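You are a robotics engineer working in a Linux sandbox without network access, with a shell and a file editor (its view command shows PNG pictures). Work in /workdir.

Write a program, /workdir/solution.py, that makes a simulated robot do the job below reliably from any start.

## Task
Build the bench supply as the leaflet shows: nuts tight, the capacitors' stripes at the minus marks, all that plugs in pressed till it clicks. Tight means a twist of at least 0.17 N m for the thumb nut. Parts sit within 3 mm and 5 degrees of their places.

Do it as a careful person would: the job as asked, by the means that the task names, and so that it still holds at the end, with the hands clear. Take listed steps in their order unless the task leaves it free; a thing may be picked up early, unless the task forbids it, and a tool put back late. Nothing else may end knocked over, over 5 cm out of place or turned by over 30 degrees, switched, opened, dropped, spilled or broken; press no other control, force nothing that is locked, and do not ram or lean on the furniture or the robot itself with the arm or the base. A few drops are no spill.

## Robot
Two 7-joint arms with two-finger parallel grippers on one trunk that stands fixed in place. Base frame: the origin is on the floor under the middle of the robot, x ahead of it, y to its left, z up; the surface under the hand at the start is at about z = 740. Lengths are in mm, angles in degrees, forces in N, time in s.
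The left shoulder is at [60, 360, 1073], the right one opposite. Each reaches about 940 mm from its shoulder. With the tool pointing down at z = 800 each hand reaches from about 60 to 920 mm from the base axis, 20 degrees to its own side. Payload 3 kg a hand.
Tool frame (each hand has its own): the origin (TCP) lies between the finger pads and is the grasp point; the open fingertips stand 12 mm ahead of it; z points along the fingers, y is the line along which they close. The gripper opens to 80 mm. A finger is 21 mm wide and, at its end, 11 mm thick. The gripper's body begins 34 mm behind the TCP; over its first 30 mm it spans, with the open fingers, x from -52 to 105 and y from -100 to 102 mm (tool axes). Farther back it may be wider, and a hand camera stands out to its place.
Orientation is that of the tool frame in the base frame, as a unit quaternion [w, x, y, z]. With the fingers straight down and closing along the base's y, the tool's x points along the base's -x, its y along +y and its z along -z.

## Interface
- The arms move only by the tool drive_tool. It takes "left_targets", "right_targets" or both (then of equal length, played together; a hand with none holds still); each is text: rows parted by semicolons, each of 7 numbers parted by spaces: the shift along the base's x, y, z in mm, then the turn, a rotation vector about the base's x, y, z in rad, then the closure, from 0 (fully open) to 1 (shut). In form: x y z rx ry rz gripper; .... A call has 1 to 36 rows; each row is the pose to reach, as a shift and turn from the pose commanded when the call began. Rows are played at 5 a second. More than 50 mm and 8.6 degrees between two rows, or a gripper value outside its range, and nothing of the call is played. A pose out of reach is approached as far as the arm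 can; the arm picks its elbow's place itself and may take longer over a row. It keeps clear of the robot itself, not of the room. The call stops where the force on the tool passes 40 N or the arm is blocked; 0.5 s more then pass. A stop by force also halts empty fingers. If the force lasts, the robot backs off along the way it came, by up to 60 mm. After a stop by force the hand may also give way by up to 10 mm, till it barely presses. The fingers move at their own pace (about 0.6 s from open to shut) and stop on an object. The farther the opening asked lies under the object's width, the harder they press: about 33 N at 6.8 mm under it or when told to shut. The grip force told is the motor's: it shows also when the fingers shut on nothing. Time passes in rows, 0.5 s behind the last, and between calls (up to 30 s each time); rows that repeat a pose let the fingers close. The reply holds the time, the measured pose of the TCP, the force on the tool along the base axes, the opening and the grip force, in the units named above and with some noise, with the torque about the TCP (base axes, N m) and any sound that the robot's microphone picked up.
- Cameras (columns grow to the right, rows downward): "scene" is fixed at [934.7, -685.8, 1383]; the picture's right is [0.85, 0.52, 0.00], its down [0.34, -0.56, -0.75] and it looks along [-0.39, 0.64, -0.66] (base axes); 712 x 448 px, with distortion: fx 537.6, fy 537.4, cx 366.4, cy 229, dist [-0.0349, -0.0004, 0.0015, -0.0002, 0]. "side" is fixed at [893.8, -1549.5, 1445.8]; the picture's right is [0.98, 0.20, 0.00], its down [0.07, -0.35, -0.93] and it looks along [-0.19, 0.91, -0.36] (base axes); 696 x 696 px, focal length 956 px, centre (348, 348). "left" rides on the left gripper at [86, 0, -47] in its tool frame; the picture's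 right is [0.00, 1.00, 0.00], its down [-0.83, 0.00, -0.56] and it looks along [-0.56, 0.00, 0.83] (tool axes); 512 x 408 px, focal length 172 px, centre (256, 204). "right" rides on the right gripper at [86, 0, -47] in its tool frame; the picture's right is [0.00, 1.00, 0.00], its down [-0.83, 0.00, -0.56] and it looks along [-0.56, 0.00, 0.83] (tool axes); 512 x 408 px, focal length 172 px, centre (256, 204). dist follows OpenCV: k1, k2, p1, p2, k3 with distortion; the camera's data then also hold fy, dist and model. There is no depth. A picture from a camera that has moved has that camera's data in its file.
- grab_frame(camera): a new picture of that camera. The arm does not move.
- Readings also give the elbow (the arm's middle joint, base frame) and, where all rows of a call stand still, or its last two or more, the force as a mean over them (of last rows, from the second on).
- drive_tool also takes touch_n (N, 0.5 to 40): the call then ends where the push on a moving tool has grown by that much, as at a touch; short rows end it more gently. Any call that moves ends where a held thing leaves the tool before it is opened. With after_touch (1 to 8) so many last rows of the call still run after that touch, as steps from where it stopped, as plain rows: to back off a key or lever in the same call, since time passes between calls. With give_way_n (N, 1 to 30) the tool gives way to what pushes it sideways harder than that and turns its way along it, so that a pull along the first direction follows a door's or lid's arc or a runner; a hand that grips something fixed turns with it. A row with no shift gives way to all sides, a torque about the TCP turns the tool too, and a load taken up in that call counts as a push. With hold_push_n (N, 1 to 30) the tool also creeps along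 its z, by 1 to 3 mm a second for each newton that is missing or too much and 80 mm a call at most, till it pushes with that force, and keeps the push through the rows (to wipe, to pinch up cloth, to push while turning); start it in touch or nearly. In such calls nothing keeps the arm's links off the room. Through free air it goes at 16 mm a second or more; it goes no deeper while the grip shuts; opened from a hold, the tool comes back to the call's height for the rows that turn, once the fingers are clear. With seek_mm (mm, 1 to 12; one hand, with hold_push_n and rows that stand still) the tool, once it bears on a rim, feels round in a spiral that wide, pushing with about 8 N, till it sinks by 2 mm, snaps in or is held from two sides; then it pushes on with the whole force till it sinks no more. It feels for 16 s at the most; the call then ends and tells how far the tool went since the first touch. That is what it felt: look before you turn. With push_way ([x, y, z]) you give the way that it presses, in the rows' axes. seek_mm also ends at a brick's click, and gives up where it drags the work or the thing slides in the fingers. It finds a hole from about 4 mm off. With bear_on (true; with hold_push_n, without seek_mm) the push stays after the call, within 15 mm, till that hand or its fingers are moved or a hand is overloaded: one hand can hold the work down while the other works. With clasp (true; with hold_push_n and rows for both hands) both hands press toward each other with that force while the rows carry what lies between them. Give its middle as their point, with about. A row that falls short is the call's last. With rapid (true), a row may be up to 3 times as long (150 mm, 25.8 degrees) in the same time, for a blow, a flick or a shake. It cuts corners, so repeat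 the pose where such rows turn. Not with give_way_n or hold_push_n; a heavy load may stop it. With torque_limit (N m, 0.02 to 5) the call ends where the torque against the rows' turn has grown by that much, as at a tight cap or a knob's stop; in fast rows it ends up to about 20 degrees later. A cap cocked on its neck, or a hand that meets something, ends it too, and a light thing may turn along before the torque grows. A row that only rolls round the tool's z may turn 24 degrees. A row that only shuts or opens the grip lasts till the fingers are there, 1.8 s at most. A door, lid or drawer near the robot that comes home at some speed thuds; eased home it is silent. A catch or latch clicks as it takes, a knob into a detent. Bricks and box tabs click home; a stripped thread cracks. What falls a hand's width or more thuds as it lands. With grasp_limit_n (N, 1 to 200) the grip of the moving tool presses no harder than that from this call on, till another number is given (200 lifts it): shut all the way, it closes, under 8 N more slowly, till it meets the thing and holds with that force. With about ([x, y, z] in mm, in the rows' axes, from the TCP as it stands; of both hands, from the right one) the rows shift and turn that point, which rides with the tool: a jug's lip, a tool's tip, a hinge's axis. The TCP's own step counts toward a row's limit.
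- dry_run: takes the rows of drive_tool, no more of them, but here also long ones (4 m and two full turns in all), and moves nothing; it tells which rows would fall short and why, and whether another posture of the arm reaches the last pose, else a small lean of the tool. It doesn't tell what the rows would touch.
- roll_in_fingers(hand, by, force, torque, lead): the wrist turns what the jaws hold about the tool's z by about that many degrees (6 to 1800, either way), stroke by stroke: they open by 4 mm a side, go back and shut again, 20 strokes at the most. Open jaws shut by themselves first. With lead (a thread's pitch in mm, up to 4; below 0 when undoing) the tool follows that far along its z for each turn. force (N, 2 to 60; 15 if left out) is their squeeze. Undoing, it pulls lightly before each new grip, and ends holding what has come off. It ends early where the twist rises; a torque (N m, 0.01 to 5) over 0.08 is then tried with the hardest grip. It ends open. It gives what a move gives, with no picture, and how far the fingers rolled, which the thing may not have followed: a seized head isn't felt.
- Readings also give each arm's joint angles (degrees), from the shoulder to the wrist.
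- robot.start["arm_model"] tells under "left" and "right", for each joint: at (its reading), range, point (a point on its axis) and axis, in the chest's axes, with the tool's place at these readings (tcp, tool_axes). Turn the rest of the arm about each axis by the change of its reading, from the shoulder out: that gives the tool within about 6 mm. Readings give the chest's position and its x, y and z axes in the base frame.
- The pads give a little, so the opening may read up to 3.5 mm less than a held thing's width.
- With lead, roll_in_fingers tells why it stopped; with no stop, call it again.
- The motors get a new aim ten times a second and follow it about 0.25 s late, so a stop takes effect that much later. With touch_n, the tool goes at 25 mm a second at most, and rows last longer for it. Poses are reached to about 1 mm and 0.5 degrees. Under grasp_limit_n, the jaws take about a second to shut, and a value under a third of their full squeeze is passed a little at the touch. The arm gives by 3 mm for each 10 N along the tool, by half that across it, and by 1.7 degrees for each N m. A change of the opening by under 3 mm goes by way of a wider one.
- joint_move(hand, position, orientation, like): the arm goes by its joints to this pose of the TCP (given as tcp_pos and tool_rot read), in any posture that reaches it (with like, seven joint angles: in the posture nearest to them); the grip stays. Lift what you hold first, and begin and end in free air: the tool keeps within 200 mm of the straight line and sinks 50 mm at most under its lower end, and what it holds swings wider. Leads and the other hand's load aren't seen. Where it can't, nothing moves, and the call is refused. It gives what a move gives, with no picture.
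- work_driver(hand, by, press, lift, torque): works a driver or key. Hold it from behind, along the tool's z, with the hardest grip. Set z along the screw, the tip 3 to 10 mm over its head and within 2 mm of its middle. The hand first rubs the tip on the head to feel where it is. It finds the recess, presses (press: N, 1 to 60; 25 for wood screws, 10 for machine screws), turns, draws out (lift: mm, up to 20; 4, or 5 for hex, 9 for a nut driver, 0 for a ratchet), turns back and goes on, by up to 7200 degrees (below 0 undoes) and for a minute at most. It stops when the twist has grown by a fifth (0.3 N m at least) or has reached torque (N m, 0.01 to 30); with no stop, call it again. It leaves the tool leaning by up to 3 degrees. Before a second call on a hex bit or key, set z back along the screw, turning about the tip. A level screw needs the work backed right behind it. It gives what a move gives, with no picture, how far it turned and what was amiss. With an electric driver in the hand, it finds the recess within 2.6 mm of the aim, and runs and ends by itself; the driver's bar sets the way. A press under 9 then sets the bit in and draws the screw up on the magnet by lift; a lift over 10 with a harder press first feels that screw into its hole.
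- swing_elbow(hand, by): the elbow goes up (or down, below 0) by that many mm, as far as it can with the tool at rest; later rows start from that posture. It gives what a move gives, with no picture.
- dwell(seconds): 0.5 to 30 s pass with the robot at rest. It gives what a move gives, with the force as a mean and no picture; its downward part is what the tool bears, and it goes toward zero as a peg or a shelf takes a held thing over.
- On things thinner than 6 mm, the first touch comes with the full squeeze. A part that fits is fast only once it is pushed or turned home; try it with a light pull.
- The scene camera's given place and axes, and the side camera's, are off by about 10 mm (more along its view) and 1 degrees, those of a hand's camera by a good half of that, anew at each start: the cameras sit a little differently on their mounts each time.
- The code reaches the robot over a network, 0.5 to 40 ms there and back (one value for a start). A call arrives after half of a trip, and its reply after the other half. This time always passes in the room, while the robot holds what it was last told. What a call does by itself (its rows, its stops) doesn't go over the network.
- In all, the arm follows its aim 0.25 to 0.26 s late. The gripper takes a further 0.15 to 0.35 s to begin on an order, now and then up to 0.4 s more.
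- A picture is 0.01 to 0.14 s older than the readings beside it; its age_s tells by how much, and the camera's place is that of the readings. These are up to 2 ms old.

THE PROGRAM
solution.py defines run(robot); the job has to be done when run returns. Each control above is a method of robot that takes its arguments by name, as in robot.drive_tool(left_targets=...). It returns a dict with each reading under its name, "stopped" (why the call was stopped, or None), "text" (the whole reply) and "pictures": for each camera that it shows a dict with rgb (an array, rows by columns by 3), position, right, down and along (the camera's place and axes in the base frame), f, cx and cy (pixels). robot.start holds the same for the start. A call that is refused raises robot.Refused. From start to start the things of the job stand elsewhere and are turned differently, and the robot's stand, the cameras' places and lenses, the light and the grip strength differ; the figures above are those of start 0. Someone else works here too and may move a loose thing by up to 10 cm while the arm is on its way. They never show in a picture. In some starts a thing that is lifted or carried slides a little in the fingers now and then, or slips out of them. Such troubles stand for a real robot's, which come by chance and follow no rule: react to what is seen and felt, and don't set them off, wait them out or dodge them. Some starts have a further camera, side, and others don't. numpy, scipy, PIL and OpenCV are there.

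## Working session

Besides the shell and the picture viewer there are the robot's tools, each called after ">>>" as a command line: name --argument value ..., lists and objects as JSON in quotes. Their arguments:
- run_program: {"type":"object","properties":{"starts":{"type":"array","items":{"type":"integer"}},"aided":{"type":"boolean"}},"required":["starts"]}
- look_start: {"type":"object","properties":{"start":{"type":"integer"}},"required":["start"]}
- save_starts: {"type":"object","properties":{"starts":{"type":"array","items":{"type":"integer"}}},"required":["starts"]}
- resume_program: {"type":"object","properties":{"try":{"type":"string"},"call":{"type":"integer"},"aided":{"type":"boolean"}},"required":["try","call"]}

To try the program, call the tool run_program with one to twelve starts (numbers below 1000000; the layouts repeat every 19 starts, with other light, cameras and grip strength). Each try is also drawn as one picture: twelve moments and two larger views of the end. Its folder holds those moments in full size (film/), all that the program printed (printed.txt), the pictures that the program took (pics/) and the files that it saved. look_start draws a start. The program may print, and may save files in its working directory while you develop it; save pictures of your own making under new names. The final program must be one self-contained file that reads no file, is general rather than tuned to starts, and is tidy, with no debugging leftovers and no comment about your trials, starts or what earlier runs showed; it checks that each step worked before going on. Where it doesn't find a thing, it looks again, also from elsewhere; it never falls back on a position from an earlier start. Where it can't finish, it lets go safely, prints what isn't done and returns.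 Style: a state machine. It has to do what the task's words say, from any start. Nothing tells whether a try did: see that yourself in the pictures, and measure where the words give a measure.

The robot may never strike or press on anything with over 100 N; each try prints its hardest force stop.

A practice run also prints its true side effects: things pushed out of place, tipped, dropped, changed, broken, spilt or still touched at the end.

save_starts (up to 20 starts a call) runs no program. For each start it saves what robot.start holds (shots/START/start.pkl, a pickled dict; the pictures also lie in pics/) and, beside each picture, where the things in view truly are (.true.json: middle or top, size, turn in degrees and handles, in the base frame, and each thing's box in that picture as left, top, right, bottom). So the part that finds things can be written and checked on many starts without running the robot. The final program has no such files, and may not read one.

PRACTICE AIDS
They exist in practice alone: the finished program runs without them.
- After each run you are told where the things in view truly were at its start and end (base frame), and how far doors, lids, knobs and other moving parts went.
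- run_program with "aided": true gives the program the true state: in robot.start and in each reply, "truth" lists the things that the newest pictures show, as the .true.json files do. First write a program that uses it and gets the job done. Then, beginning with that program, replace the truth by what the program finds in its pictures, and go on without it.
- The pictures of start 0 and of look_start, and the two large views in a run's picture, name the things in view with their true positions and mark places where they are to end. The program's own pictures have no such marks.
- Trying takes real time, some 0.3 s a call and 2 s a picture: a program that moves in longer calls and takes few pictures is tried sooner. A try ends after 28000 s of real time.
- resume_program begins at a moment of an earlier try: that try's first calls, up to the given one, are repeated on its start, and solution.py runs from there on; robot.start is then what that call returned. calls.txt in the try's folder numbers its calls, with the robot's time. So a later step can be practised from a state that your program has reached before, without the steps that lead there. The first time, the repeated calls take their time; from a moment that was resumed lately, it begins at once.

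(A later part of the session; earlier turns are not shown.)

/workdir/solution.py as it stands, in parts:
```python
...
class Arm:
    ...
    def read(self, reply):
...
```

```bash
cd /workdir && cat src/h_plan.py
```

```text
# ---------------------------------------------------------------- the leaflet's steps

class Fixing(Enum):
    REST = "stands loose on the bench"
    RACK = "stands in its rack"
    STACK = "slides into its place"
    SCREW = "is screwed down a stud"
    PLUG = "is pressed in till it clicks"
    CLIP = "is set in its window and pushed home"


@dataclass(eq=False)
class Step:
    """A part's seat on its base, how far above the seat it begins to enter, and what holds it there."""
    number: int
    kind: Kind
    base: Kind
    seat: np.ndarray
    entry: float
    fixing: Fixing

    @property
    def any_turn(self):
        return self.kind.period == 0 and self.kind is not CAPACITOR

    @property
    def clicks(self):
        return self.fixing in (Fixing.PLUG, Fixing.CLIP)

    @property
    def detour(self):
        return self.fixing in (Fixing.REST, Fixing.RACK)


def leaflet_steps():
    return [
        *[Step(2, SPACER, CHASSIS, shift(*at, 9), 33, Fixing.STACK) for at in SHORT_STUDS],
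        Step(2, RING, CHASSIS, shift(*TALL_STUD, 10), 59, Fixing.STACK),
        Step(3, BOARD, CHASSIS, shift(-37, -43, 23), 19, Fixing.STACK),
        Step(3, DISC, CHASSIS, shift(*TALL_STUD, 40), 29, Fixing.STACK),
        *[Step(4, NUT, CHASSIS, shift(*at, 25), 17, Fixing.SCREW) for at in SHORT_STUDS],
        Step(4, NUT, CHASSIS, shift(*TALL_STUD, 52), 17, Fixing.SCREW),
        *[Step(5, CAPACITOR, BOARD, shift(x, 0, 10), 7, Fixing.PLUG) for x in SOCKETS[1:3]],
        Step(6, RELAY, BOARD, shift(SOCKETS[3], 0, 10), 7, Fixing.PLUG),
        Step(6, RECTIFIER, BOARD, shift(SOCKETS[0], 0, 10), 7, Fixing.PLUG),
        Step(7, FUSE, CHASSIS, shift(*FUSE_HOLDER, 43), 27, Fixing.PLUG),
        Step(7, SINK, CHASSIS, shift(*SINK_SEAT, 17), 7, Fixing.PLUG),
        Step(7, FAN, CHASSIS, shift(*FAN_SLOT, 9), 13, Fixing.STACK),
        Step(8, PANEL, CHASSIS, shift(101, 0, 9), 8, Fixing.PLUG),
        Step(9, METER, PANEL, shift(*WINDOW, 27), 16, Fixing.CLIP),
        Step(10, RED_KNOB, PANEL, shift(*SHAFTS[0], 46), 10, Fixing.PLUG),
        Step(10, BLUE_KNOB, PANEL, shift(*SHAFTS[1], 46), 10, Fixing.PLUG),
    ]


# ---------------------------------------------------------------- taking hold

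@dataclass
class Grasp:
    """The tool's pose on a part that it holds, the part's width there, and what speaks against it.

    With a skew the hand comes at that angle to the part, which turns as the fingers shut.
    """
    pose: np.ndarray
    width: float
    cost: float
    skew: float = 0.0
    tumbled: bool = False

    @property
    def approach(self):
        return placed(*self.pose[:3, 3], self.skew) @ shift(*-self.pose[:3, 3]) @ self.pose

    @property
    def span(self):
        return self.width + 41 * abs(math.sin(math.radians(self.skew)))


ROUND, ACROSS, ALONG = range(0, 360, 10), (0, 180), (90, -90)
STEEP, FLAT = (0, -10, 10, -17, 17, -24, 24, -31, -38, -45), (-38, -45, -52, -59)


def from_above(tip, width, yaws=ROUND, at=(0, 0), leans=STEEP, cost=0.0, skew=0.0):
    """Grasps of a standing part, with the fingertips reaching down to the height tip."""
    return [Grasp(shift(*at, tip + tip_depth(lean)) @ pointing_down(yaw, lean), width, cost + 0.006 * abs(lean), skew)
            for lean in leans for yaw in yaws]


KNOB_GRASPS = from_above(3, 20.2) + from_above(8, 20.2, cost=0.1)
GRASPS = {
    SPACER: from_above(3, 14) + from_above(7, 14, cost=0.15),
    RING: from_above(19.5, 58.4, leans=(0,)),
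    DISC: from_above(5, 17.4),
    BOARD: from_above(3.5, 20, ALONG, (-78, -25), (0, 10, -10)),
    NUT: from_above(9.5, 24),
    CAPACITOR: from_above(15, 21.8) + from_above(24, 21.8, cost=0.1),
    RELAY: from_above(5, 25.6, ACROSS),
    RECTIFIER: from_above(3, 21.4, ACROSS),
    SINK: from_above(24, 49.8, ACROSS),
    FUSE: from_above(2.5, 16.4),
    FAN: from_above(24, 12, ALONG) + from_above(24, 41, ACROSS) + from_above(29, 41, ACROSS, leans=FLAT, cost=0.05)
    + [grasp for yaw in ALONG for skew in (0, -12, 12, -24, 24)
       for grasp in from_above(27, 12, (yaw,), (0, yaw / 10), FLAT, 0.1, skew)],
    PANEL: from_above(36, 56.4, ALONG, (0, -10)) + from_above(45, 43, ACROSS, (0, -28.2), cost=0.05)
    + from_above(34, 19, ACROSS, (0, 60.6), cost=0.5),
    METER: [grasp for tip, cost in ((18.5, 0), (22, 0.15)) for width, yaws in ((42.7, ALONG), (37, ACROSS))
            for grasp in from_above(tip, width, yaws, cost=cost)],
    RED_KNOB: KNOB_GRASPS,
    BLUE_KNOB: KNOB_GRASPS,
}
BENCH_LEANS = (0, -15, 15, -30, 25, -39, 31, -46, 36, -53)


def hand_depth(lean):
    """How high the TCP has to stay above the bench at this lean."""
    return max(tip_depth(lean) + 1.5, 8 - carry(pointing_down(0, lean), HAND_CORNERS)[:, 2].min())


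def upright_grid(xs, zs):
    return np.array([(x, 0, z) for x in xs for z in zs])


def tumbled_grasps(kind, pose):
    """Grasps across the body of a part that is not upright; turning the hand about its y then rights the part."""
    body, full_bite = kind.solids[0], min(2 + 0.25 * kind.span, 10)
    fall = math.degrees(math.atan2(pose[2, 1], pose[2, 0]))
    for yaw, length, width in body.sections(fall):
        x, y, z = (pose @ turn("z", yaw))[2, :3]
        if abs(y) > 0.37 or width > 66:
            continue
        tilt, skin = math.degrees(math.atan2(x, z)), carry(turn("z", -yaw), kind.skin)
        face = upright_grid(np.linspace(-length / 2, length / 2, 1 + int(length / 4)), np.linspace(body.low, body.high, 12))
        places = upright_grid(np.arange(-length / 2 - 20, length / 2 + 20, 1.5), np.arange(body.low - 20, body.high + 20, 1.5))

        def spare_height(tilt, lean):
            up = turn("y", tilt)[:3, 2]
            return places @ up - (skin @ up).min() - hand_depth(lean)

        for pick_lean in BENCH_LEANS:
            lean = wrap(pick_lean - tilt)
            end_lean, axes = np.clip(lean, -46, 31), pointing_down(0, lean)[:3, :3]
            across, _, deep = np.moveaxis((face @ axes)[None] - (places @ axes)[:, None], -1, 0)
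            bite = np.min([10.5 - np.abs(across), 12 - deep, deep + 8], axis=0).max(1).clip(None, full_bite)
            spare = spare_height(tilt, pick_lean), spare_height(end_lean - lean, end_lean)
            worth = bite + 0.3 * spare[1].clip(None, 0) + 0.05 * np.minimum(*spare).clip(0, 6)
            worth[(spare[0] < 0) | (bite < 3) | (places @ axes[:, 2] > (skin @ axes[:, 2]).min() + 26)] = -np.inf
            best = worth.argmax()
            if worth[best] > 0:
                yield Grasp(turn("z", yaw) @ shift(*places[best]) @ pointing_down(0, lean), width,
                            0.003 * abs(pick_lean) + 0.5 * abs(y) + 0.5 * (1 - bite[best] / full_bite), tumbled=True)


def grasps_for(kind, pose):
    return (GRASPS[kind] if tilt_of(pose) < 25 else []) + ([] if upright(pose) else list(tumbled_grasps(kind, pose)))


def tipped(kind, pose, axis):
    """The pose on the bench that a part tips into about this axis when it is let go; in doubt, the worse one."""
    points, angles = carry(pose, kind.skin), np.radians(np.arange(-120, 121, 3))
    middle = points.mean(0)
    ups = np.outer(np.cos(angles), UP) + np.outer(np.sin(angles), np.cross(UP, axis))
    heights, ends = ((middle - points) @ ups.T).max(0), []
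    for i in (38, 42):
        while 0 < i < 80 and heights[i] > heights[i - 1:i + 2].min():
            i += heights[i - 1:i + 2].argmin() - 1
        ends.append(shift(*middle[:2], TABLE + heights[i]) @ spin(angles[i] * axis) @ shift(*-middle) @ pose)
    return levelled(kind, max(ends, key=tilt_of))


# ---------------------------------------------------------------- planning

DETOUR_COST = 0.25


@dataclass
class Hold:
    """A pose of the hand on a part: how comfortable it is, up to 1, and how wide the fingers can open."""
    stance: np.ndarray
    ease: float
    opening: float


@dataclass
class Plan:
    """One way to carry a part to the seat of a step."""
    score: float
    step: Step
    arm: Arm
    thing: Thing
    grasp: Grasp
    pick: Hold
    end: Hold
    failures: int = 0

    @property
    def approach(self):
        return self.thing.pose @ self.grasp.approach


def best_first(entries):
    """Yields plans, the best first. An entry is a score and a plan, or the most to hope for and more entries."""
    queue, order = [], itertools.count()
    while True:
        for score, entry in entries:
            heapq.heappush(queue, (-score, next(order), entry))
        if not queue:
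            return
        entries = heapq.heappop(queue)[2]
        if isinstance(entries, Plan):
            yield entries
            entries = ()


class Planner:
    """Finds ways to bring one thing to the seat of a step, or to a place from which that is easier."""

    def __init__(self, bench, arms, thing, step):
        self.bench, self.arms, self.thing, self.kind, self.step = bench, arms, thing, thing.kind, step
        self.obstacles, self.holds = bench.obstacles(thing), {}

    def hold(self, arm, tool, width):
        """The hand at this pose round something so wide; None if it is out of reach or would touch anything."""
        key = arm.side, width, tuple(tool.round(2).ravel())
        if key not in self.holds:
            reach, options = arm.comfort(tool), []
            for play in (6, 4, 2.5) if reach > 0 else ():
                room = self.bench.room(arm, tool, width + 2 * play, self.obstacles, 10.0)
                if room > 1:
                    options.append((min(reach, (room - 1) / 7) - 0.04 * (6 - play), width + 2 * play))
                if not -3 < room < 8:
                    break
            self.holds[key] = Hold(arm.stance(tool), *max(options)) if options else None
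        return self.holds[key]

    def entries(self, pose, ends):
        """Entries for best_first, from the thing at this pose. ends gives groups of steps, and their cost, for a grasp."""
        for grasp, arm in itertools.product(grasps_for(self.kind, pose), self.arms):
            cost = grasp.cost + 0.03 * (arm is not self.arms[0])
            yield 1 - cost, self.take(arm, grasp, pose, cost, ends)

    def take(self, arm, grasp, pose, cost, ends):
        pick = self.hold(arm, pose @ grasp.approach, grasp.span)
        for more, steps in ends(grasp) if pick else ():
            yield pick.ease - cost - more, self.bring(arm, grasp, pick, cost + more, steps)

    def bring(self, arm, grasp, pick, cost, steps):
        for step in steps:
            end = self.hold(arm, self.bench.seat(step) @ grasp.pose, grasp.width)
            if end:
                effort = steps_for(pick.stance - arm.stance(arm.pose), 40) + steps_for(end.stance - pick.stance, 40)
                score = min(pick.ease, end.ease) + 0.1 * (pick.ease + end.ease - 2) - cost - 0.002 * effort
                yield score, Plan(score, step, arm, self.thing, grasp, pick, end)

    def in_seat(self, grasp):
        """The step with each turn that the part may have. Only parts with pins go in with the hand lying flat."""
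        lean, step = heading_of(grasp.pose)[1], self.step
        if -60 < lean < 45 and not (grasp.tumbled and abs(lean) > 25 and not self.kind.pins):
            yaws = range(0, 360, 20) if step.any_turn else (0,)
            yield 0, (replace(step, seat=step.seat @ turn("z", yaw)) for yaw in yaws)

    def aside(self, grasp):
        """The steps that put the part into a hole of its rack, or on a free spot as upright as may be."""
        kind, own_lean = self.kind, heading_of(grasp.pose)[1]
        rise = max(tip_depth(own_lean) + 2 - grasp.pose[2, 3], 0)
        if -60 < own_lean < 45 and rise < kind.pins - 4:
            yaws = range(0, 360, 20) if self.step.any_turn else (0, 180)
            yield 0.003 * abs(own_lean), self.detours(self.free_holes, yaws, shift(z=rise), Fixing.RACK, kind.pins - rise)
        for lean in (own_lean, *(BENCH_LEANS if grasp.tumbled and abs(own_lean) > 25 else ())):
            if -60 < lean < 40:
                pose = pointing_down(0, lean) @ inverse(grasp.pose)
                height = max(-carry(pose, kind.skin)[:, 2].min(), hand_depth(lean))
                pose = shift(*-carry(pose, kind.middle)[:2], height) @ pose
                after = raised(tipped(kind, pose, np.array([0, 1, 0])), -TABLE)
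                fall = carry(pose, kind.middle)[2] - carry(after, kind.middle)[2]
                cost = 0.003 * abs(lean) + 0.03 * abs(fall) + tilt_of(after) / 60
                yield cost, self.detours(self.free_spots, range(0, 360, 30), pose, Fixing.REST, 0)

    def detours(self, places, yaws, pose, fixing, entry):
        back = inverse(self.bench.chassis.pose)
        for place, yaw in itertools.product(places, yaws):
            yield Step(self.step.number, self.kind, CHASSIS, back @ place @ turn("z", yaw) @ pose, entry, fixing)

    @cached_property
    def free_spots(self):
        return [shift(*spot) for spot in self.bench.free_spots(self.thing)]

    @cached_property
    def free_holes(self):
        return [hole.pose for hole in self.bench.holes if hole.kind is self.kind
                and all(distance(hole.pose, thing.pose) > 8 for thing in self.bench.others(self.thing))]

    def direct(self):
        return self.entries(self.thing.pose, self.in_seat)

    def onward(self, grasp):
        yield from self.in_seat(grasp)
        if grasp.tumbled:
            yield from ((cost + DETOUR_COST, steps) for cost, steps in self.aside(grasp))

    def roundabout(self):
        """Plans that first put the thing aside, the best first, judged also by how it can go on from there."""
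        found = {}
        for plan in itertools.islice(best_first(self.entries(self.thing.pose, self.aside)), 300):
            after = self.bench.seat(plan.step)
            if plan.step.fixing is Fixing.REST:
                after = tipped(self.kind, after, (after @ plan.grasp.pose)[:3, 1])
            key = round(tilt_of(after) / 30), round(plan.end.stance[3] / 60), plan.arm.side
            if key not in found and len(found) < 10:
                following = next(best_first(self.entries(after, self.onward)), None)
                score = min(plan.score + tilt_of(after) / 60, following.score if following else -5)
                found[key] = replace(plan, score=score + 0.05 * plan.score - DETOUR_COST)
        return sorted(found.values(), key=lambda plan: -plan.score)

    def put_down(self, arm, grasp):
        """The best plan to put aside the thing that is in the hand, or None."""
        pick = Hold(arm.stance(arm.pose), 1, arm.opening)
        return next(best_first((1 - cost, self.bring(arm, grasp, pick, cost, steps))
                               for cost, steps in self.aside(grasp)), None)

    def fingertips(self):
        """An arm and its pose with the shut fingertips on top of the thing, or None."""
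        top = max(self.kind.solids, key=lambda solid: solid.high)
        for lean, arm in itertools.product((0, -17, -31), self.arms):
            tools = [self.thing.pose @ grasp.pose for grasp in from_above(top.high, 0, at=top.at, leans=(lean,))]
            tools = [tool for tool in tools if self.hold(arm, tool, 0) and self.hold(arm, tool, 0).ease > 0.5]
            if tools:
                return arm, min(tools, key=lambda tool: angle(tool, arm.pose))
        return None


def viewpoints(bench, arm, target, height):
    """The poses from which this hand can look at the target from about this height, in the order of their yaws."""
    obstacles, tools = bench.obstacles(), []
    for yaw in range(0, 360, 20):
        options = (shift(*target + rise * UP) @ pointing_down(yaw, lean) @ shift(-30, 0, -height)
                   for rise in (0, 25, 50) for lean in (0, -20, 20, -35))
        tools += itertools.islice((tool for tool in options if arm.comfort(tool) > 0.5
                                   and bench.room(arm, tool, 80.0, obstacles, 15.0) > 14), 1)
    return sorted(tools, key=lambda tool: arm.stance(tool)[3])
```

```bash
cd /workdir && cat src/i_job.py; cat dev/trace.py dev/hook.py dev/mk.py
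```

```text
# ---------------------------------------------------------------- the job

# Where each hand's camera looks from, in the chassis's frame: x, y, z, yaw from that frame's y, and lean.
VIEWPOINTS = {
    "right": ((190, 60, 190, -90, 0), (200, 90, 200, -50, 10), (230, -80, 250, 0, 0), (250, -210, 170, 0, 0),
              (170, -70, 210, 0, 25), (50, 20, 220, 0, -15), (100, -40, 190, 60, 0), (200, 130, 200, 140, -15),
              (310, 100, 210, 140, -25)),
    "left": ((-230, -120, 250, 0, 0), (-255, -130, 170, 0, 0), (-145, -72, 190, 0, 25), (-5, -60, 190, 0, 0),
             (-60, 90, 220, 0, -20), (-195, 50, 170, 0, 0), (-275, 30, 190, -60, 0), (-145, 10, 190, -90, 0),
             (-145, 110, 190, -130, 0))}
MOST_SETBACKS = 12
TIGHT = 0.25
# How far above its seat a part may still be when it has gone in.
SEATED = {Fixing.RACK: 1.5, Fixing.STACK: 1.5, Fixing.SCREW: 8, Fixing.CLIP: 6}


class State(Enum):
    SURVEY = "survey"
    CHOOSE = "choose"
    LOCATE = "locate"
    PICK = "pick"
    CARRY = "carry"
    INSERT = "insert"
    FASTEN = "fasten"
    RELEASE = "release"
    PRESS = "press"
    CHECK = "check"
    RECOVER = "recover"
    LET_GO = "let_go"
    FINISH = "finish"
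    DONE = "done"


class Job:
    """The state machine. Each state is a method that returns the next state or raises Trouble."""

    def __init__(self, robot):
        self.robot, self.sounds = robot, []
        self.arms = [Arm(robot, side, self.sounds) for side in ("right", "left")]
        self.todo, self.blocked, self.plugged, self.setbacks = leaflet_steps(), [], [], 0
        self.bench = self.plan = self.located = None

    @property
    def arm(self):
        """The arm in use; the other one waits at its home."""
        return self.arms[0]

    def run(self):
        state = State.SURVEY
        while state is not State.DONE:
            try:
                state = getattr(self, state.value)()
            except (Trouble, self.robot.Refused) as trouble:
                print(f"{state.value}: {trouble}")
                if isinstance(trouble, Slip):
                    self.part_is_loose()
                self.setbacks += 1
                state = {State.RECOVER: State.LET_GO, State.LET_GO: State.FINISH,
                         State.FINISH: State.DONE}.get(state, State.RECOVER)

    # -------- states

    def survey(self):
        """Finds the chassis, then looks all round it with each hand, which also calibrates the cameras."""
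        glimpses = [] if self.setbacks else [arm.view(self.robot.start) for arm in self.arms]
        for arm in self.arms:
            arm.glide(arm.home)
        bench = Bench(Thing(CHASSIS, find_chassis(itertools.chain(glimpses, self.overviews()))))
        views, points = [], []
        for arm in self.arms:
            self.use(arm)
            own = [self.look_from(bench.chassis.pose, *viewpoint) for viewpoint in VIEWPOINTS[arm.side]]
            points.append(self.calibrate(own, bench.chassis))
            views += own
        bench.chassis.pose = fit(CHASSIS, bench.chassis.pose, views)[0]
        bench.leaflet = find_leaflet(np.vstack(points), bench.chassis.pose[:3, 3])
        bench.take_stock(views)
        self.bench = bench
        return State.CHOOSE

    def choose(self):
        """Plans the next step. A part that has tumbled, or is awkward to bring in one go, is first put aside."""
        self.plan = None
        if not self.todo or self.setbacks > MOST_SETBACKS:
            return State.FINISH
        if self.bench is None:
            return State.SURVEY
        if self.bench.missing():
            return State.LOCATE
        step = self.todo[0]
        things = self.bench.loose(step.kind)
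        if self.located in things:
            things = [self.located]
            if step.fixing is Fixing.STACK and self.sits(self.located.pose, step):
                return self.tick_off(self.located)
        planners = [Planner(self.bench, self.arms, thing, step) for thing in things]
        plans = self.feasible(best_first(entry for planner in planners for entry in planner.direct()))
        if not plans or plans[0].score < 0.4:
            plans += self.feasible(planners[0].roundabout())
        if not plans:
            self.blocked = []
            self.bench.lose(things[0])
            raise Trouble(f"there is no way to take the {step.kind.name}")
        self.plan = max(plans, key=lambda plan: plan.score)
        return State.PICK

    def locate(self):
        """Looks for a part that has been moved or has fallen, from all round each place where it may be."""
        bench = self.bench
        kind = bench.missing()[0]
        for target in bench.hiding_places(kind):
            views = self.look_round(target, kind)
            pose, sureness = find_anyhow(kind, views, target, 90, bench.things)
            middle = carry(pose, kind.middle)
            if sureness > 0.3 and (sureness < SURE or np.linalg.norm((middle - target)[:2]) > 35):
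                views = self.look_round(middle - 10 * UP, kind)
                pose, sureness = find_anyhow(kind, views, middle, 30, bench.things)
            self.located = bench.found(kind, pose, views) if sureness > SURE else None
            if self.located:
                return State.CHOOSE
        print(f"the {kind.name} is not to be found")
        return State.FINISH

    def pick(self):
        """Looks at the part from close by, takes it and lifts it."""
        plan, thing = self.plan, self.plan.thing
        self.use(plan.arm)
        arm = self.arm
        arm.closure = closure_for(plan.pick.opening)
        self.travel(drawn_back(plan.approach, 45))
        if thing is not self.located:
            pose, sureness = judge(thing.kind, thing.pose, [arm.look()], self.bench.others(thing))
            if sureness < 0.3:
                raise Trouble(f"the {thing.kind.name} is no longer where it was")
            thing.pose = pose
        if not all(arm.glide(drawn_back(plan.approach, height), stride=stride, touch_n=5)
                   for height, stride in ((4, 8), (0, 3))):
            self.blocked.append(plan.approach)
            raise Trouble(f"something is in the way to the {thing.kind.name}")
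        arm.set_opening(0, grasp_limit_n=200)
        if not self.grips():
            raise Trouble(f"the fingers did not get the {thing.kind.name}")
        x, _, z = (inverse(arm.pose) @ thing.pose @ plan.grasp.pose)[:3, 3]
        arm.held = shift(x, 0, z) @ inverse(plan.grasp.pose)
        if not arm.glide(raised(arm.pose, 8 + thing.kind.pins * upright(thing.pose)), stride=5, touch_n=15):
            arm.held = None
            raise Trouble(f"the {thing.kind.name} did not come up")
        return State.CARRY

    def carry(self):
        """Brings the part over its seat and looks at both."""
        step = self.plan.step
        self.travel(raised(self.goal(), step.entry + (12 if step.detour else 20)))
        view = self.arm.look()
        self.check_hold(view)
        if not step.detour:
            self.check_base(view)
        return State.INSERT

    def insert(self):
        """Lowers the part into its seat. Where it lands on a rim it is set down anew, then felt in."""
        arm, step, clicks = self.arm, self.plan.step, self.clicks()
        floor = 3 if step.fixing is Fixing.CLIP else -4

        def seated():
            return self.clicks() > clicks if step.fixing is Fixing.PLUG else self.height() < SEATED[step.fixing]

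        def on_rim():
            return not seated() and self.height() > step.entry - 1.5

        for attempt in range(3):
            for height, stride in ((8, 6), (4, 2), (1.5, 2))[attempt > 0:]:
                arm.glide(raised(self.goal(), step.entry + height), stride=stride, touch_n=4 + 11 * (attempt > 0))
            arm.glide(raised(self.goal(), floor), stride=2, touch_n=4)
            if step.fixing is Fixing.REST:
                return State.RELEASE
            if self.height() > step.entry + 8:
                break
            for force in (8, 13, 19):
                if force > 8 and attempt > 0 and on_rim():
                    arm.seek()
                if seated() or force > 8 and on_rim():
                    break
                arm.press(force, self.height() - floor + (force / 2 if floor < 0 else 0))
            deep = step.fixing is not Fixing.PLUG and self.height() < min(step.entry - 4, SEATED[step.fixing] + 6)
            if self.grips() and (seated() or deep):
                return State.FASTEN if step.fixing is Fixing.SCREW else State.RELEASE
        raise Trouble(f"the {step.kind.name} did not go in")

    def fasten(self):
        """Spins the nut down with a light grip, stroke by stroke, then tightens it with a hard one."""
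        arm, seat = self.arm, self.bench.seat(self.plan.step)
        height, snug = np.clip(self.height(), 0, 7), False
        seat[:2, 3] = (arm.pose @ arm.held)[:2, 3]
        self.plan.thing.pose, arm.held = seat, None
        for _ in range(20):
            start = shift(*seat[:3, 3] + (height + 23) * UP) @ pointing_down(0)
            start = start @ turn("z", -arm.easy_yaw(start) - 140)
            arm.set_opening(33)
            if not arm.drive(arm.line(arm.pose, start, turning=22), rapid=True):
                raise Trouble("the hand cannot turn round the nut")
            arm.set_opening(0, grasp_limit_n=200 if snug else 12)
            if not self.grips():
                raise Trouble("the nut is not on its stud")
            angles = np.arange(2, 61, 2) if snug else np.arange(22, 287, 22)
            arm.drive([arm.pose @ shift(z=a / 360) @ turn("z", a) for a in angles], torque_limit=TIGHT if snug else 0.1)
            resisted = "torque grew" in arm.text
            if snug and resisted:
                return State.RELEASE
            height, snug = max(height - angles[-1] / 360, 0), resisted
        raise Trouble("the nut does not get tight")

    def release(self):
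        """Lets go and draws the hand up."""
        arm, plan, step = self.arm, self.plan, self.plan.step
        plan.thing.pose = arm.pose @ arm.held if step.fixing is Fixing.REST else self.bench.seat(step)
        self.open_and_rise(plan.end.opening)
        if step.detour:
            self.setbacks += 1
            plan.thing.pose = levelled(step.kind, plan.thing.pose)
            if plan.grasp.tumbled or plan.thing is self.located or step.kind.pins:
                self.bench.lose(plan.thing)
            return State.CHOOSE
        return State.PRESS if self.unlatched() else State.CHECK

    def press(self):
        """Pushes on what is plugged in, the latest first, till every catch has been heard to take."""
        for thing in [self.plan.thing] * self.plan.step.clicks + self.plugged[::-1]:
            found = Planner(self.bench, self.arms, thing, None).fingertips()
            if found:
                self.use(found[0])
                arm, tool = found
                arm.closure = 1.0
                self.travel(raised(tool, 20))
                arm.glide(raised(tool, 6), stride=5, touch_n=4)
                for force in (4, 9, 15):
                    if self.unlatched():
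                        arm.press(force, arm.pose[2, 3] - tool[2, 3] + 2 + force / 2)
                arm.glide(raised(arm.pose, 30), stride=10)
            if not self.unlatched():
                return State.CHECK
        raise Trouble("a catch has not clicked")

    def check(self):
        """Looks whether a part that neither clicks nor gets tight sits where it should."""
        step, thing = self.plan.step, self.plan.thing
        if step.fixing is Fixing.STACK:
            pose, sureness = judge(thing.kind, thing.pose, [self.arm.look()], self.bench.others(thing))
            if sureness < 0.3 or not self.sits(pose, step):
                raise Trouble(f"the {thing.kind.name} is not seen in its place")
        return self.tick_off(thing)

    def recover(self):
        """After trouble, a part in the hand is tried once more and then put aside; any other is looked for anew."""
        arm, plan = self.arm, self.plan
        if plan is None:
            return State.CHOOSE
        if arm.held is None or not self.grips():
            return State.LET_GO
        plan.failures += 1
        if plan.failures > 1:
            aside = not plan.step.detour and Planner(self.bench, self.arms, plan.thing, plan.step).put_down(arm, plan.grasp)
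            if not aside:
                return State.LET_GO
            self.plan, self.located = aside, plan.thing
        arm.glide(raised(arm.pose, 8), stride=3, touch_n=15)
        return State.CARRY

    def let_go(self):
        """Sets down what may be in the hand, and notes the part as one to look for."""
        arm = self.arm
        if arm.held is not None and self.grips():
            arm.glide(raised(arm.pose, TABLE + 10 - arm.pose[2, 3]), stride=3, touch_n=4)
        self.part_is_loose()
        self.bench.lose(self.plan.thing)
        self.open_and_rise(self.plan.pick.opening)
        return State.CHOOSE

    def finish(self):
        """Tells what is not done, and takes the hand away."""
        for step in self.todo:
            print(f"not done: step {step.number}, the {step.kind.name} that {step.fixing.value}")
        self.travel(self.arm.home)
        return State.DONE

    # -------- keeping track

    def tick_off(self, thing):
        step = self.todo.pop(0)
        thing.base = self.bench.all(step.base)[0]
        self.plugged += [thing] * step.clicks
        self.located, self.blocked, self.setbacks = None, [], 0
        return State.CHOOSE

    def part_is_loose(self):
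        if self.arm.held is not None:
            self.plan.thing.pose, self.arm.held = self.arm.pose @ self.arm.held, None

    def sits(self, pose, step):
        """Whether a part at this pose is in the seat of the step."""
        seat = self.bench.seat(step)
        askew = 0 if step.any_turn else wrap(yaw_of(pose) - yaw_of(seat), step.kind.period or 360)
        return distance(pose, seat) < 2.8 and tilt_of(pose) < 3 and abs(askew) < 4.5

    def goal(self):
        """The tool's pose at which the part in hand sits in its seat."""
        return self.bench.seat(self.plan.step) @ inverse(self.arm.held)

    def height(self):
        """How far the part in hand is above its seat."""
        return self.arm.pose[2, 3] - self.goal()[2, 3]

    def clicks(self):
        """How many catches have taken and not let go again."""
        return self.sounds.count("snap") - self.sounds.count("pop")

    def unlatched(self):
        return self.clicks() < len(self.plugged) + self.plan.step.clicks

    def grips(self):
        return self.arm.closure == 1 and -4 < self.arm.opening - self.plan.grasp.width < 3

    # -------- moving

    def use(self, arm):
        """Only one arm is over the bench at a time."""
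        if arm is not self.arm:
            self.travel(self.arm.home)
            self.arms = self.arms[::-1]

    def travel(self, goal):
        arm = self.arm
        load = () if arm.held is None else (self.plan.thing, arm.held)
        rows = self.bench.route(arm, goal, *load) if self.bench else arm.line(arm.pose, goal)
        if not arm.drive(rows + rows[-1:]):
            raise Trouble("the arm was stopped on its way")

    def open_and_rise(self, opening):
        arm = self.arm
        arm.held = None
        arm.set_opening(opening)
        arm.glide(drawn_back(arm.pose, 10), stride=5)
        arm.glide(drawn_back(arm.pose, 30))

    def feasible(self, plans):
        """A list with the first of the plans that the arm can really follow, or an empty one."""
        tried = []
        for plan in plans:
            end = self.bench.seat(plan.step) @ plan.grasp.pose
            if (any(distance(plan.approach, pose) < 6 and angle(plan.approach, pose) < 12 for pose in self.blocked)
                    or any(angle(plan.approach, a) < 5 and angle(end, b) < 60 for a, b in tried)):
                continue
            tried.append((plan.approach, end))
            over, above = raised(plan.approach, 70), raised(end, 70)
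            self.use(plan.arm)
            if plan.arm.reaches([over, plan.approach, over, above, end]):
                return [plan]
            if len(tried) > 25:
                break
        return []

    # -------- looking

    def look_from(self, frame, x, y, z, yaw, lean):
        """A picture with the camera at this place in the frame, facing yaw from the frame's y."""
        self.arm.glide(frame @ shift(x, y, z) @ pointing_down(90 + yaw, lean) @ shift(*-CAMERA))
        return self.arm.look()

    def overviews(self):
        """Pictures from high above the bench, one after the other."""
        for y, yaw in itertools.product((0, -200, 200), (-45, -90)):
            yield self.look_from(shift(z=TABLE), 450, y, 330, yaw, 0)

    def look_round(self, target, kind):
        """Up to four pictures of the target from all round, high enough to clear a part of this kind."""
        choices = [(arm, viewpoints(self.bench, arm, target, 42 + 1.5 * min(kind.span, 35))) for arm in self.arms]
        arm, tools = max(choices, key=lambda choice: min(len(choice[1]), 13))
        self.use(arm)
        tools = [tools[i] for i in sorted({int(share * len(tools)) for share in (0.1, 0.37, 0.63, 0.9)}) if tools]
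        if tools and arm.stance(arm.pose)[3] > np.mean([arm.stance(tool)[3] for tool in tools]):
            tools.reverse()
        arm.closure, views = 0.0, []
        for tool in tools:
            arm.drive(self.bench.route(arm, tool) + [tool])
            views.append(arm.look())
        return views or [arm.look()]

    def calibrate(self, views, chassis):
        """Learns the mount and the colour cast of the camera in use; returns the points found on the way."""
        arm = self.arm
        for view in views:
            view.remount(np.eye(4))
            view.bench_colour = np.zeros(3)
        mount, points = calibrate(views)
        for view in views:
            view.remount(mount)
        chassis.pose = fit(CHASSIS, chassis.pose, views, reaches=(8, 6, 4, 3, 2))[0]
        arm.mount = mount @ refine_mount(views, chassis)
        for view in views:
            view.remount(arm.mount)
        around = np.vstack([rectangle((300 + gap, 190 + gap), 0)[:, :3] for gap in (0, 20, 40)])
        arm.bench_colour = np.median(colour_of(carry(chassis.pose, around), views, [chassis])[0], axis=0)
        for view in views:
            view.bench_colour = arm.bench_colour
        return points

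    def check_hold(self, view):
        """Sees whether the part has slid or turned in the fingers."""
        arm, plan, thing = self.arm, self.plan, self.plan.thing
        if not self.grips():
            raise Slip(f"the {thing.kind.name} is no longer in the fingers")
        others, believed = self.bench.others(thing), arm.pose @ arm.held
        down = arm.pose[:3, :3] @ -plan.approach[2, :3]
        slid = [shift(*slide * down) @ believed for slide in (0, 3, 6)]
        pose, share = max((fit(thing.kind, pose, [view], others, (0.3, 0.3, 2, 0, 0, 0), reaches=(3, 2, 1.5))
                           for pose in slid), key=lambda entry: entry[1])
        slide = (pose - believed)[:3, 3] @ down
        pose = shift(*slide * down) @ believed if abs(slide) > 1.5 else believed
        turned, better = fit(thing.kind, pose, [view], others, (2, 0.3, 2, 0, 4, 2), arm.pose, reaches=(4, 3, 2, 1.5))
        thing.pose = turned if better > share + (0 if plan.grasp.tumbled else 0.2) else pose
        arm.held = inverse(arm.pose) @ thing.pose

    def check_base(self, view):
        """Sees where the chassis stands now, and the board or panel on it if the part is to go there."""
        bench, arm = self.bench, self.arm
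        pose, share = fit(CHASSIS, bench.chassis.pose, [view], bench.others(bench.chassis))
        if share < 0.35:
            arm.glide(raised(arm.pose, 120), stride=25)
            bench.move(bench.chassis, find_chassis([arm.look()]))
            raise Trouble("the chassis was not where it had been")
        bench.move(bench.chassis, pose)
        base = bench.all(self.plan.step.base)[0]
        if base is not bench.chassis:
            bench.move(base, fit(base.kind, base.pose, [view], bench.others(base), (1, 1, 0, 0, 0, 0.6))[0])


def run(robot):
    Job(robot).run()
def dump_state(j,f):
    b=j.bench;pickle.dump(dict(key=j.robot.start['left_tcp_pos'],things=[(t.kind.name,t.pose,b.things.index(t.base) if t.base else None) for t in b.things],leaflet=b.leaflet,outline=b.outline,holes=[(t.kind.name,t.pose) for t in b.holes],seen={k.name:p for k,p in b.last_seen.items()},mounts={a.side:a.mount for a in j.arms},colours={a.side:a.bench_colour for a in j.arms},todo=len(j.todo),arm=j.arm.side,plugged=[b.things.index(t) for t in j.plugged],sounds=list(j.sounds)),open(f,'wb'))
def load_state(j,S):
    K={v.name:v for v in globals().values() if isinstance(v,Kind)};T=[Thing(K[n],p) for n,p,_ in S['things']]
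    for t,(_,_,i) in zip(T,S['things']): t.base=None if i is None else T[i]
    b=j.bench=Bench(T[0]);b.things=T;b.leaflet=S['leaflet'];b.outline=S['outline'];b.holes=[Thing(K[n],p) for n,p in S['holes']];b.last_seen={K[n]:p for n,p in S['seen'].items()};j.todo=j.todo[len(j.todo)-S['todo']:]
    j.plugged=[T[i] for i in S['plugged']];j.sounds+=S['sounds']
    for a in j.arms: a.mount=S['mounts'][a.side];a.bench_colour=S['colours'][a.side]
    j.arms.sort(key=lambda a:a.side!=S['arm'])
def plan_text(j,p):
    g=p.grasp;return '%s %s %s score %.2f ease %.2f/%.2f w %.0f skew %d z %.0f lean %.0f->%.0f bank %.0f yaw %.0f->%.0f open %d/%d cost %.2f %s'%(p.thing.kind.name,p.step.fixing.name,p.arm.side,p.score,p.pick.ease,p.end.ease,g.width,g.skew,g.pose[2,3],p.pick.stance[4],p.end.stance[4],p.pick.stance[5],p.pick.stance[3],p.end.stance[3],round(p.pick.opening),round(p.end.opening),g.cost,fmt2(p.thing.pose))
def fmt2(T): return '[%.1f %.1f %.1f | yaw %.1f tilt %.1f]'%(T[0,3],T[1,3],T[2,3]-TABLE,yaw_of(T),tilt_of(T))
def _wrap_state(name):
    f=getattr(Job,name)
    def g(self,*a):
        t0=time.process_time();log('>>',name,self.todo[0].kind.name if self.todo else '')
        try: r=f(self,*a)
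        except Exception as e: log('!! TROUBLE',name,repr(e));raise
        if name in('choose','recover') and self.plan and r in(State.PICK,State.CARRY): log('plan',plan_text(self,self.plan),'cpu %.0f'%(time.process_time()-t0))
        if name=='survey':
            log('stock',[(t.kind.name,fmt(t.pose)) for t in self.bench.things if t.base is None],'missing',[k.name for k in self.bench.missing()],'cpu %.0f'%(time.process_time()-t0),'call',self.robot.n)
        if name=='locate' and self.located: log('judge located',self.located.kind.name,fmt2(self.located.pose))
        if name in('survey','check'): dump_state(self,'st_%03d.pkl'%self.robot.n)
        return r
    setattr(Job,name,g)
for _s in State:
    if _s is not State.DONE: _wrap_state(_s.value)
import sys
_fit=fit
def fit(kind,pose,views,others=(),freedom=None,axes=None,**k):
    p,q=_fit(kind,pose,views,others,freedom,axes,**k);who=sys._getframe(1).f_code.co_name
    if who.startswith('check') or who=='<genexpr>' and sys._getframe(2).f_code.co_name=='check_hold':
        A=axes if axes is not None else pose;d=(carry(p,kind.middle)-carry(pose,kind.middle))@A[:3,:3];r=np.degrees(twist(pose,p))@A[:3,:3]
        log('fit',who.replace('<genexpr>','check_slid'),kind.name,d.round(1),r.round(1),'%.2f'%q)
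    return p,q
_judge=judge
def judge(kind,pose,views,others):
    p,q=_judge(kind,pose,views,others);who=sys._getframe(1).f_code.co_name
    if who in('pick','check'): log('judge',who,kind.name,(inverse(pose)@p)[:3,3].round(1),'%.1f'%wrap(yaw_of(p)-yaw_of(pose)),'%.2f'%q)
    return p,q
_anyhow=find_anyhow
def find_anyhow(kind,views,target,reach,others):
    t0=time.process_time();p,q=_anyhow(kind,views,target,reach,others);log('judge anyhow',kind.name,[v.name[:4] for v in views],target.round(),reach,fmt2(p),carry(p,kind.middle).round(),'%.2f'%q,'cpu %.0f'%(time.process_time()-t0))
    pickle.dump(dict(kind=kind.name,views=[v.name for v in views],target=target,reach=reach,things=[(t.kind.name,t.pose) for t in others],pose=p,q=q),open('any_%s.pkl'%views[0].name[:4],'wb'));return p,q
_drive=Arm.drive;_job=[None]
def _drive2(self,*a,**k):
    r=_drive(self,*a,**k);j=_job[0]
    if j and self.held is not None and j.plan and ('touch_n' in k or 'hold_push_n' in k):
        S=j.bench.seat(j.plan.step);e=self.pose@self.held;log('      err',((e-S)[:3,3]@turn('z',yaw_of(j.bench.chassis.pose))[:3,:3]).round(1),(np.degrees(twist(S,e))@S[:3,:3]).round(1))
    return r
Arm.drive=_drive2
def make_job(robot):
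    j=_job[0]=Job(Spy(robot))
    near=[S for S in globals().get('STATES',[]) if np.linalg.norm(np.array(S['key'])-robot.start['left_tcp_pos'])<2 or robot.start['time']>1]
    if near:
        load_state(j,near[0]);j.survey=lambda:State.CHOOSE
        if robot.start['time']<1:
            for a in j.arms: a.glide(a.home)
    return j
def run(robot):
    j=make_job(robot);j.run();log('END',len(j.todo),j.sounds)
import pickle, time, os
def log(*a): print(*a,file=open('log.txt','a'))
def fmt(T): return '[%.1f %.1f %.1f | yaw %.1f tilt %.1f]'%(T[0,3],T[1,3],T[2,3]-TABLE,yaw_of(T if T[2,2]>0 else T@turn('y',180)),tilt_of(T if T[2,2]>0 else T@turn('y',180)))
import re
class Spy:
    def __init__(s,r): s.r=r;s.start=r.start;s.Refused=r.Refused;s.n=0;s.truth=r.start.get('truth')
    def __getattr__(s,k):
        f=getattr(s.r,k)
        def g(**kw):
            rep=f(**kw)
            if k!='dry_run': s.n+=1
            if rep.get('truth'): s.truth=rep['truth']
            if k=='grab_frame': return rep
            h=kw.get('hand') or ('left' if 'left_targets' in kw else 'right' if 'right_targets' in kw else None)
            o={a:b for a,b in kw.items() if not a.endswith('targets') and a!='hand'}
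            ex=[l for l in rep['text'].split('\n') if not re.match(r'(time|left|right|chest)[ _:]',l)]
            rows=kw.get(f'{h}_targets','').split(';')
            if h and 'time' in rep:
                print(h,rep[h+'_tcp_pos'],rep[h+'_tool_rot'],rep[h+'_joint angles'],rep[h+'_elbow'],file=open('joints.txt','a'))
                p=rep[h+'_tcp_pos'];log('   #%d t=%.0f %s %s n=%d last=%s %s -> %.1f %.1f %.1f F%s M%s op %.1f g %.0f %s'%(s.n,rep['time'],k[:5],h[0],len(rows),[round(float(v),1) for v in rows[-1].split()[:3]],o or '',p[0],p[1],p[2]-TABLE,rep[h+'_wrist_force'],rep[h+'_moment'],rep[h+'_opening'],rep[h+'_grasp_force'],' / '.join(ex)))
            else: log('   #%d'%s.n,k,o,rep['text'].replace('\n',' / ')[:400])
            return rep
        return g
_look=Arm.look;_cnt=[0]
def _look2(self):
    v=_look(self);_cnt[0]+=1;v.name='w%03d_%s'%(_cnt[0],self.side)
    pickle.dump(dict(rgb=v.rgb,told=v.told,tool=v.tool,opening=v.opening,pose=v.pose,f=v.focal,bench=v.bench_colour,truth=self.robot.truth if hasattr(self.robot,'n') else None),open(v.name+'.pkl','wb'));log('   look',v.name);return v
Arm.look=_look2
def overlay(v,things,name=None,others=(),k=4):
    px=np.vstack([edge_pixels(v,t.kind,t.pose,[o for o in list(things)+list(others) if o is not t])[1] for t in things])
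    if not len(px): return
    lo=np.maximum(px.min(0)-14,0).astype(int);hi=(px.max(0)+14).astype(int);k=min(500/(hi-lo)[0],400/(hi-lo)[1])
    im=cv2.resize(v.rgb[lo[1]:hi[1],lo[0]:hi[0],::-1],None,fx=k,fy=k,interpolation=cv2.INTER_CUBIC)
    for a in px: cv2.circle(im,tuple(((a-lo+.5)*k-.5).round().astype(int).tolist()),1,(255,0,255),-1)
    im=im[::-1,::-1].copy()
    if name: cv2.putText(im,name,(3,14),0,.5,(0,255,255),1);cv2.imwrite('o_%s.png'%name,im)
    return im
def B(u,w,z): return np.array([(u+w)*.70711,(w-u)*.70711,z])
TR={'supply chassis':('CHASSIS',0),'ring transformer':('RING',0),'clamp disc':('DISC',0),'board spacer':('SPACER',0),'regulator board':('BOARD',12),'cooling fan':('FAN',0),'thumb nut':('NUT',0),'smoothing capacitor':('CAPACITOR',11),'square rectifier':('RECTIFIER',11),'cube relay':('RELAY',32),'fuse carrier':('FUSE',32),'heat sink':('SINK',32)}
def from_truth(tr): return [Thing(globals()[TR[t['name']][0]],placed(*t['centre'][:2],TABLE+TR[t['name']][1],t['yaw'])) for t in tr if t['name'] in TR]
import sys,glob,base64,zlib,pickle,re
s=''.join(open(f).read() for f in sorted(glob.glob('/workdir/src/*.py')))
S=[]
for a in sys.argv[1:]:
    if a.endswith('.pkl'):
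        d=pickle.load(open(a,'rb'))
        if 'key' not in d: d['key']=pickle.load(open('/workdir/shots/%s/start.pkl'%re.search(r'start(\d+)',a)[1],'rb'))['left_tcp_pos']
        S.append(d)
    else: s+='\n'+open(f'/workdir/dev/{a}.py').read()
if S: s+='\nimport base64,zlib,pickle\nSTATES=pickle.loads(zlib.decompress(base64.b64decode(%r)))\n'%base64.b64encode(zlib.compress(pickle.dumps(S)))
open('/workdir/solution.py','w').write(s.rstrip()+'\n')
```

```bash
cd /workdir && python3 dev/mk.py hook trace dev/st/{0,1,2,3,4,5,6,8,9,11,12,14}.pkl && python3 -m pyflakes solution.py 2>&1 | head; python3 -c "
import ast,sys
ast.parse(open('solution.py').read());print('ok')"; cat dev/lg.sh dev/lg2.sh; cat dev/mock.py | head -60
```

```text
python3.13: No module named pyflakes
ok
#!/bin/bash
# compact log view
sed -e 's/stopped in row \([0-9]*\) ([a-z]* hand): the force on the tool changed by as much as was asked; the commanded pose now lies on the row.s line, as far along as the tool got/TOUCH@\1/' -e 's/(the readings are from after the stop)//' -e 's/; the commanded pose is now the measured one//' -e "s/'//g" -e 's/stops so far[^/]*//' -e 's/, push_way: \[0, 0, -1\]//' -e 's/ M\[[^]]*\]//' -e 's/drive //' -e 's/last=//' -e 's/^ *//' "$@" | grep -v '^look' | awk '/^err/{printf " %s",$0;next}{printf "\n%s",$0}' | tr -s ' '
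#!/bin/bash
# very compact log: plans, fits, insert moves, troubles
/workdir/dev/lg.sh "$1" | awk '/^>> /{st=$2} /^plan|^!!|^judge|^END|^stock/{print;next} /^fit/{print;next} st=="insert"&&/^#/{print;next} /stopped|left the tool|heard|out of reach/&&st!="fasten"{print}' | sed -e 's/^#\([0-9]*\) t=[0-9]* [lr] n=[0-9]* \[[^]]*\]/#\1/' -e 's/ -> [-0-9.]* [-0-9.]* [-0-9.]* F/ F/' -e 's/ g [0-9]* / /' -e 's/{touch_n: /{t/' -e 's/hold_push_n: /p/' -e 's/fit check_//' -e 's/the [a-z]* tool went since the first touch://' -e 's/stopped in row [0-9]* ([a-z]* hand)://' -e 's/\[ /[/g' | cut -c1-${2:-170}
# smoke test: kinematic fake robot, vision stubbed after a real survey replay
import os,sys
exec(open('/workdir/dev/off.py').read())
os.makedirs('/tmp/mock',exist_ok=True)
S=pickle.load(open(sys.argv[1],'rb'));st0=pickle.load(open('shots/1/start.pkl','rb'));os.chdir('/tmp/mock');open('log.txt','w')
_f=fit
def fit(kind,pose,views,*a,**k): _f(kind,pose,views,*a,**k);return pose,.9
_j=judge
def judge(kind,pose,views,others): _j(kind,pose,views,others);return pose,.9
class R:
    class Refused(Exception): pass
    start=st0
    def __init__(s): s.a={h:Arm(s,h,[]) for h in('left','right')};s.p={h:s.a[h].home for h in s.a};s.o={h:80 for h in s.a};s.t=0;s.n=0;s.start=dict(st0,**s.rep())
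    def rep(s,text='',stopped=None):
        d=dict(text=text,stopped=stopped,time=s.t)
        for h,p in s.p.items():
            q=Rotation.from_matrix(p[:3,:3]).as_quat();d.update({h+'_tcp_pos':p[:3,3].tolist(),h+'_tool_rot':[q[3],*q[:3]],h+'_opening':s.o[h],h+'_wrist_force':[0,0,0],h+'_moment':[0,0,0],h+'_grasp_force':0,h+'_joint angles':[],h+'_elbow':[]})
        return d
    def dry_run(s,**k): return dict(text='every row is in reach')
    def grab_frame(s,camera): return dict(pictures=st0['pictures'],text='')
    def drive_tool(s,**k):
        h='left' if 'left_targets' in k else 'right';rows=np.array([[float(v) for v in r.split()] for r in k[h+'_targets'].split(';')]);assert len(rows)<=36
        P=[s.p[h]]
        for r in rows: q=spin(r[3:6])@s.p[h];q[:3,3]=s.p[h][:3,3]+r[:3];P.append(q)
        for a,b in zip(P,P[1:]):
            roll=abs(twist(a,b)@a[:3,2])>.999*np.linalg.norm(twist(a,b))
            assert distance(a,b)<50*(3 if k.get('rapid') else 1) and angle(a,b)<(25.8 if k.get('rapid') else 24 if roll else 8.6),(distance(a,b),angle(a,b),k)
        s.p[h]=P[-1];s.t+=len(rows)*.2+.5;j=_job[0];c=rows[-1][6];s.o[h]=80*(1-c) if c<1 else j.plan.grip.width-1;text=''
        if k.get('touch_n',0)>6: text='heard: snap'
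        if 'torque_limit' in k:
            s.n+=1
            if s.n%10 in(9,0): return s.rep('the torque grew by the amount asked','t')
        return s.rep(text)
exec(open('/workdir/dev/trace.py').read())
STATES=[dict(key=[350,400,1050],things=[(e[0],e[1],None) for e in S['things']],leaflet=S['leaflet'],cleared=[],mounts=S['mounts'],colours=S['colours'],todo=19,arm='left',rested=False)]
r=R();run(r);print('time',r.t,open('log.txt').read()[-200:])
```

```bash
cd /workdir && python3 dev/mk.py hook trace dev/st/{0,2}.pkl
```

```text
(no output)
```

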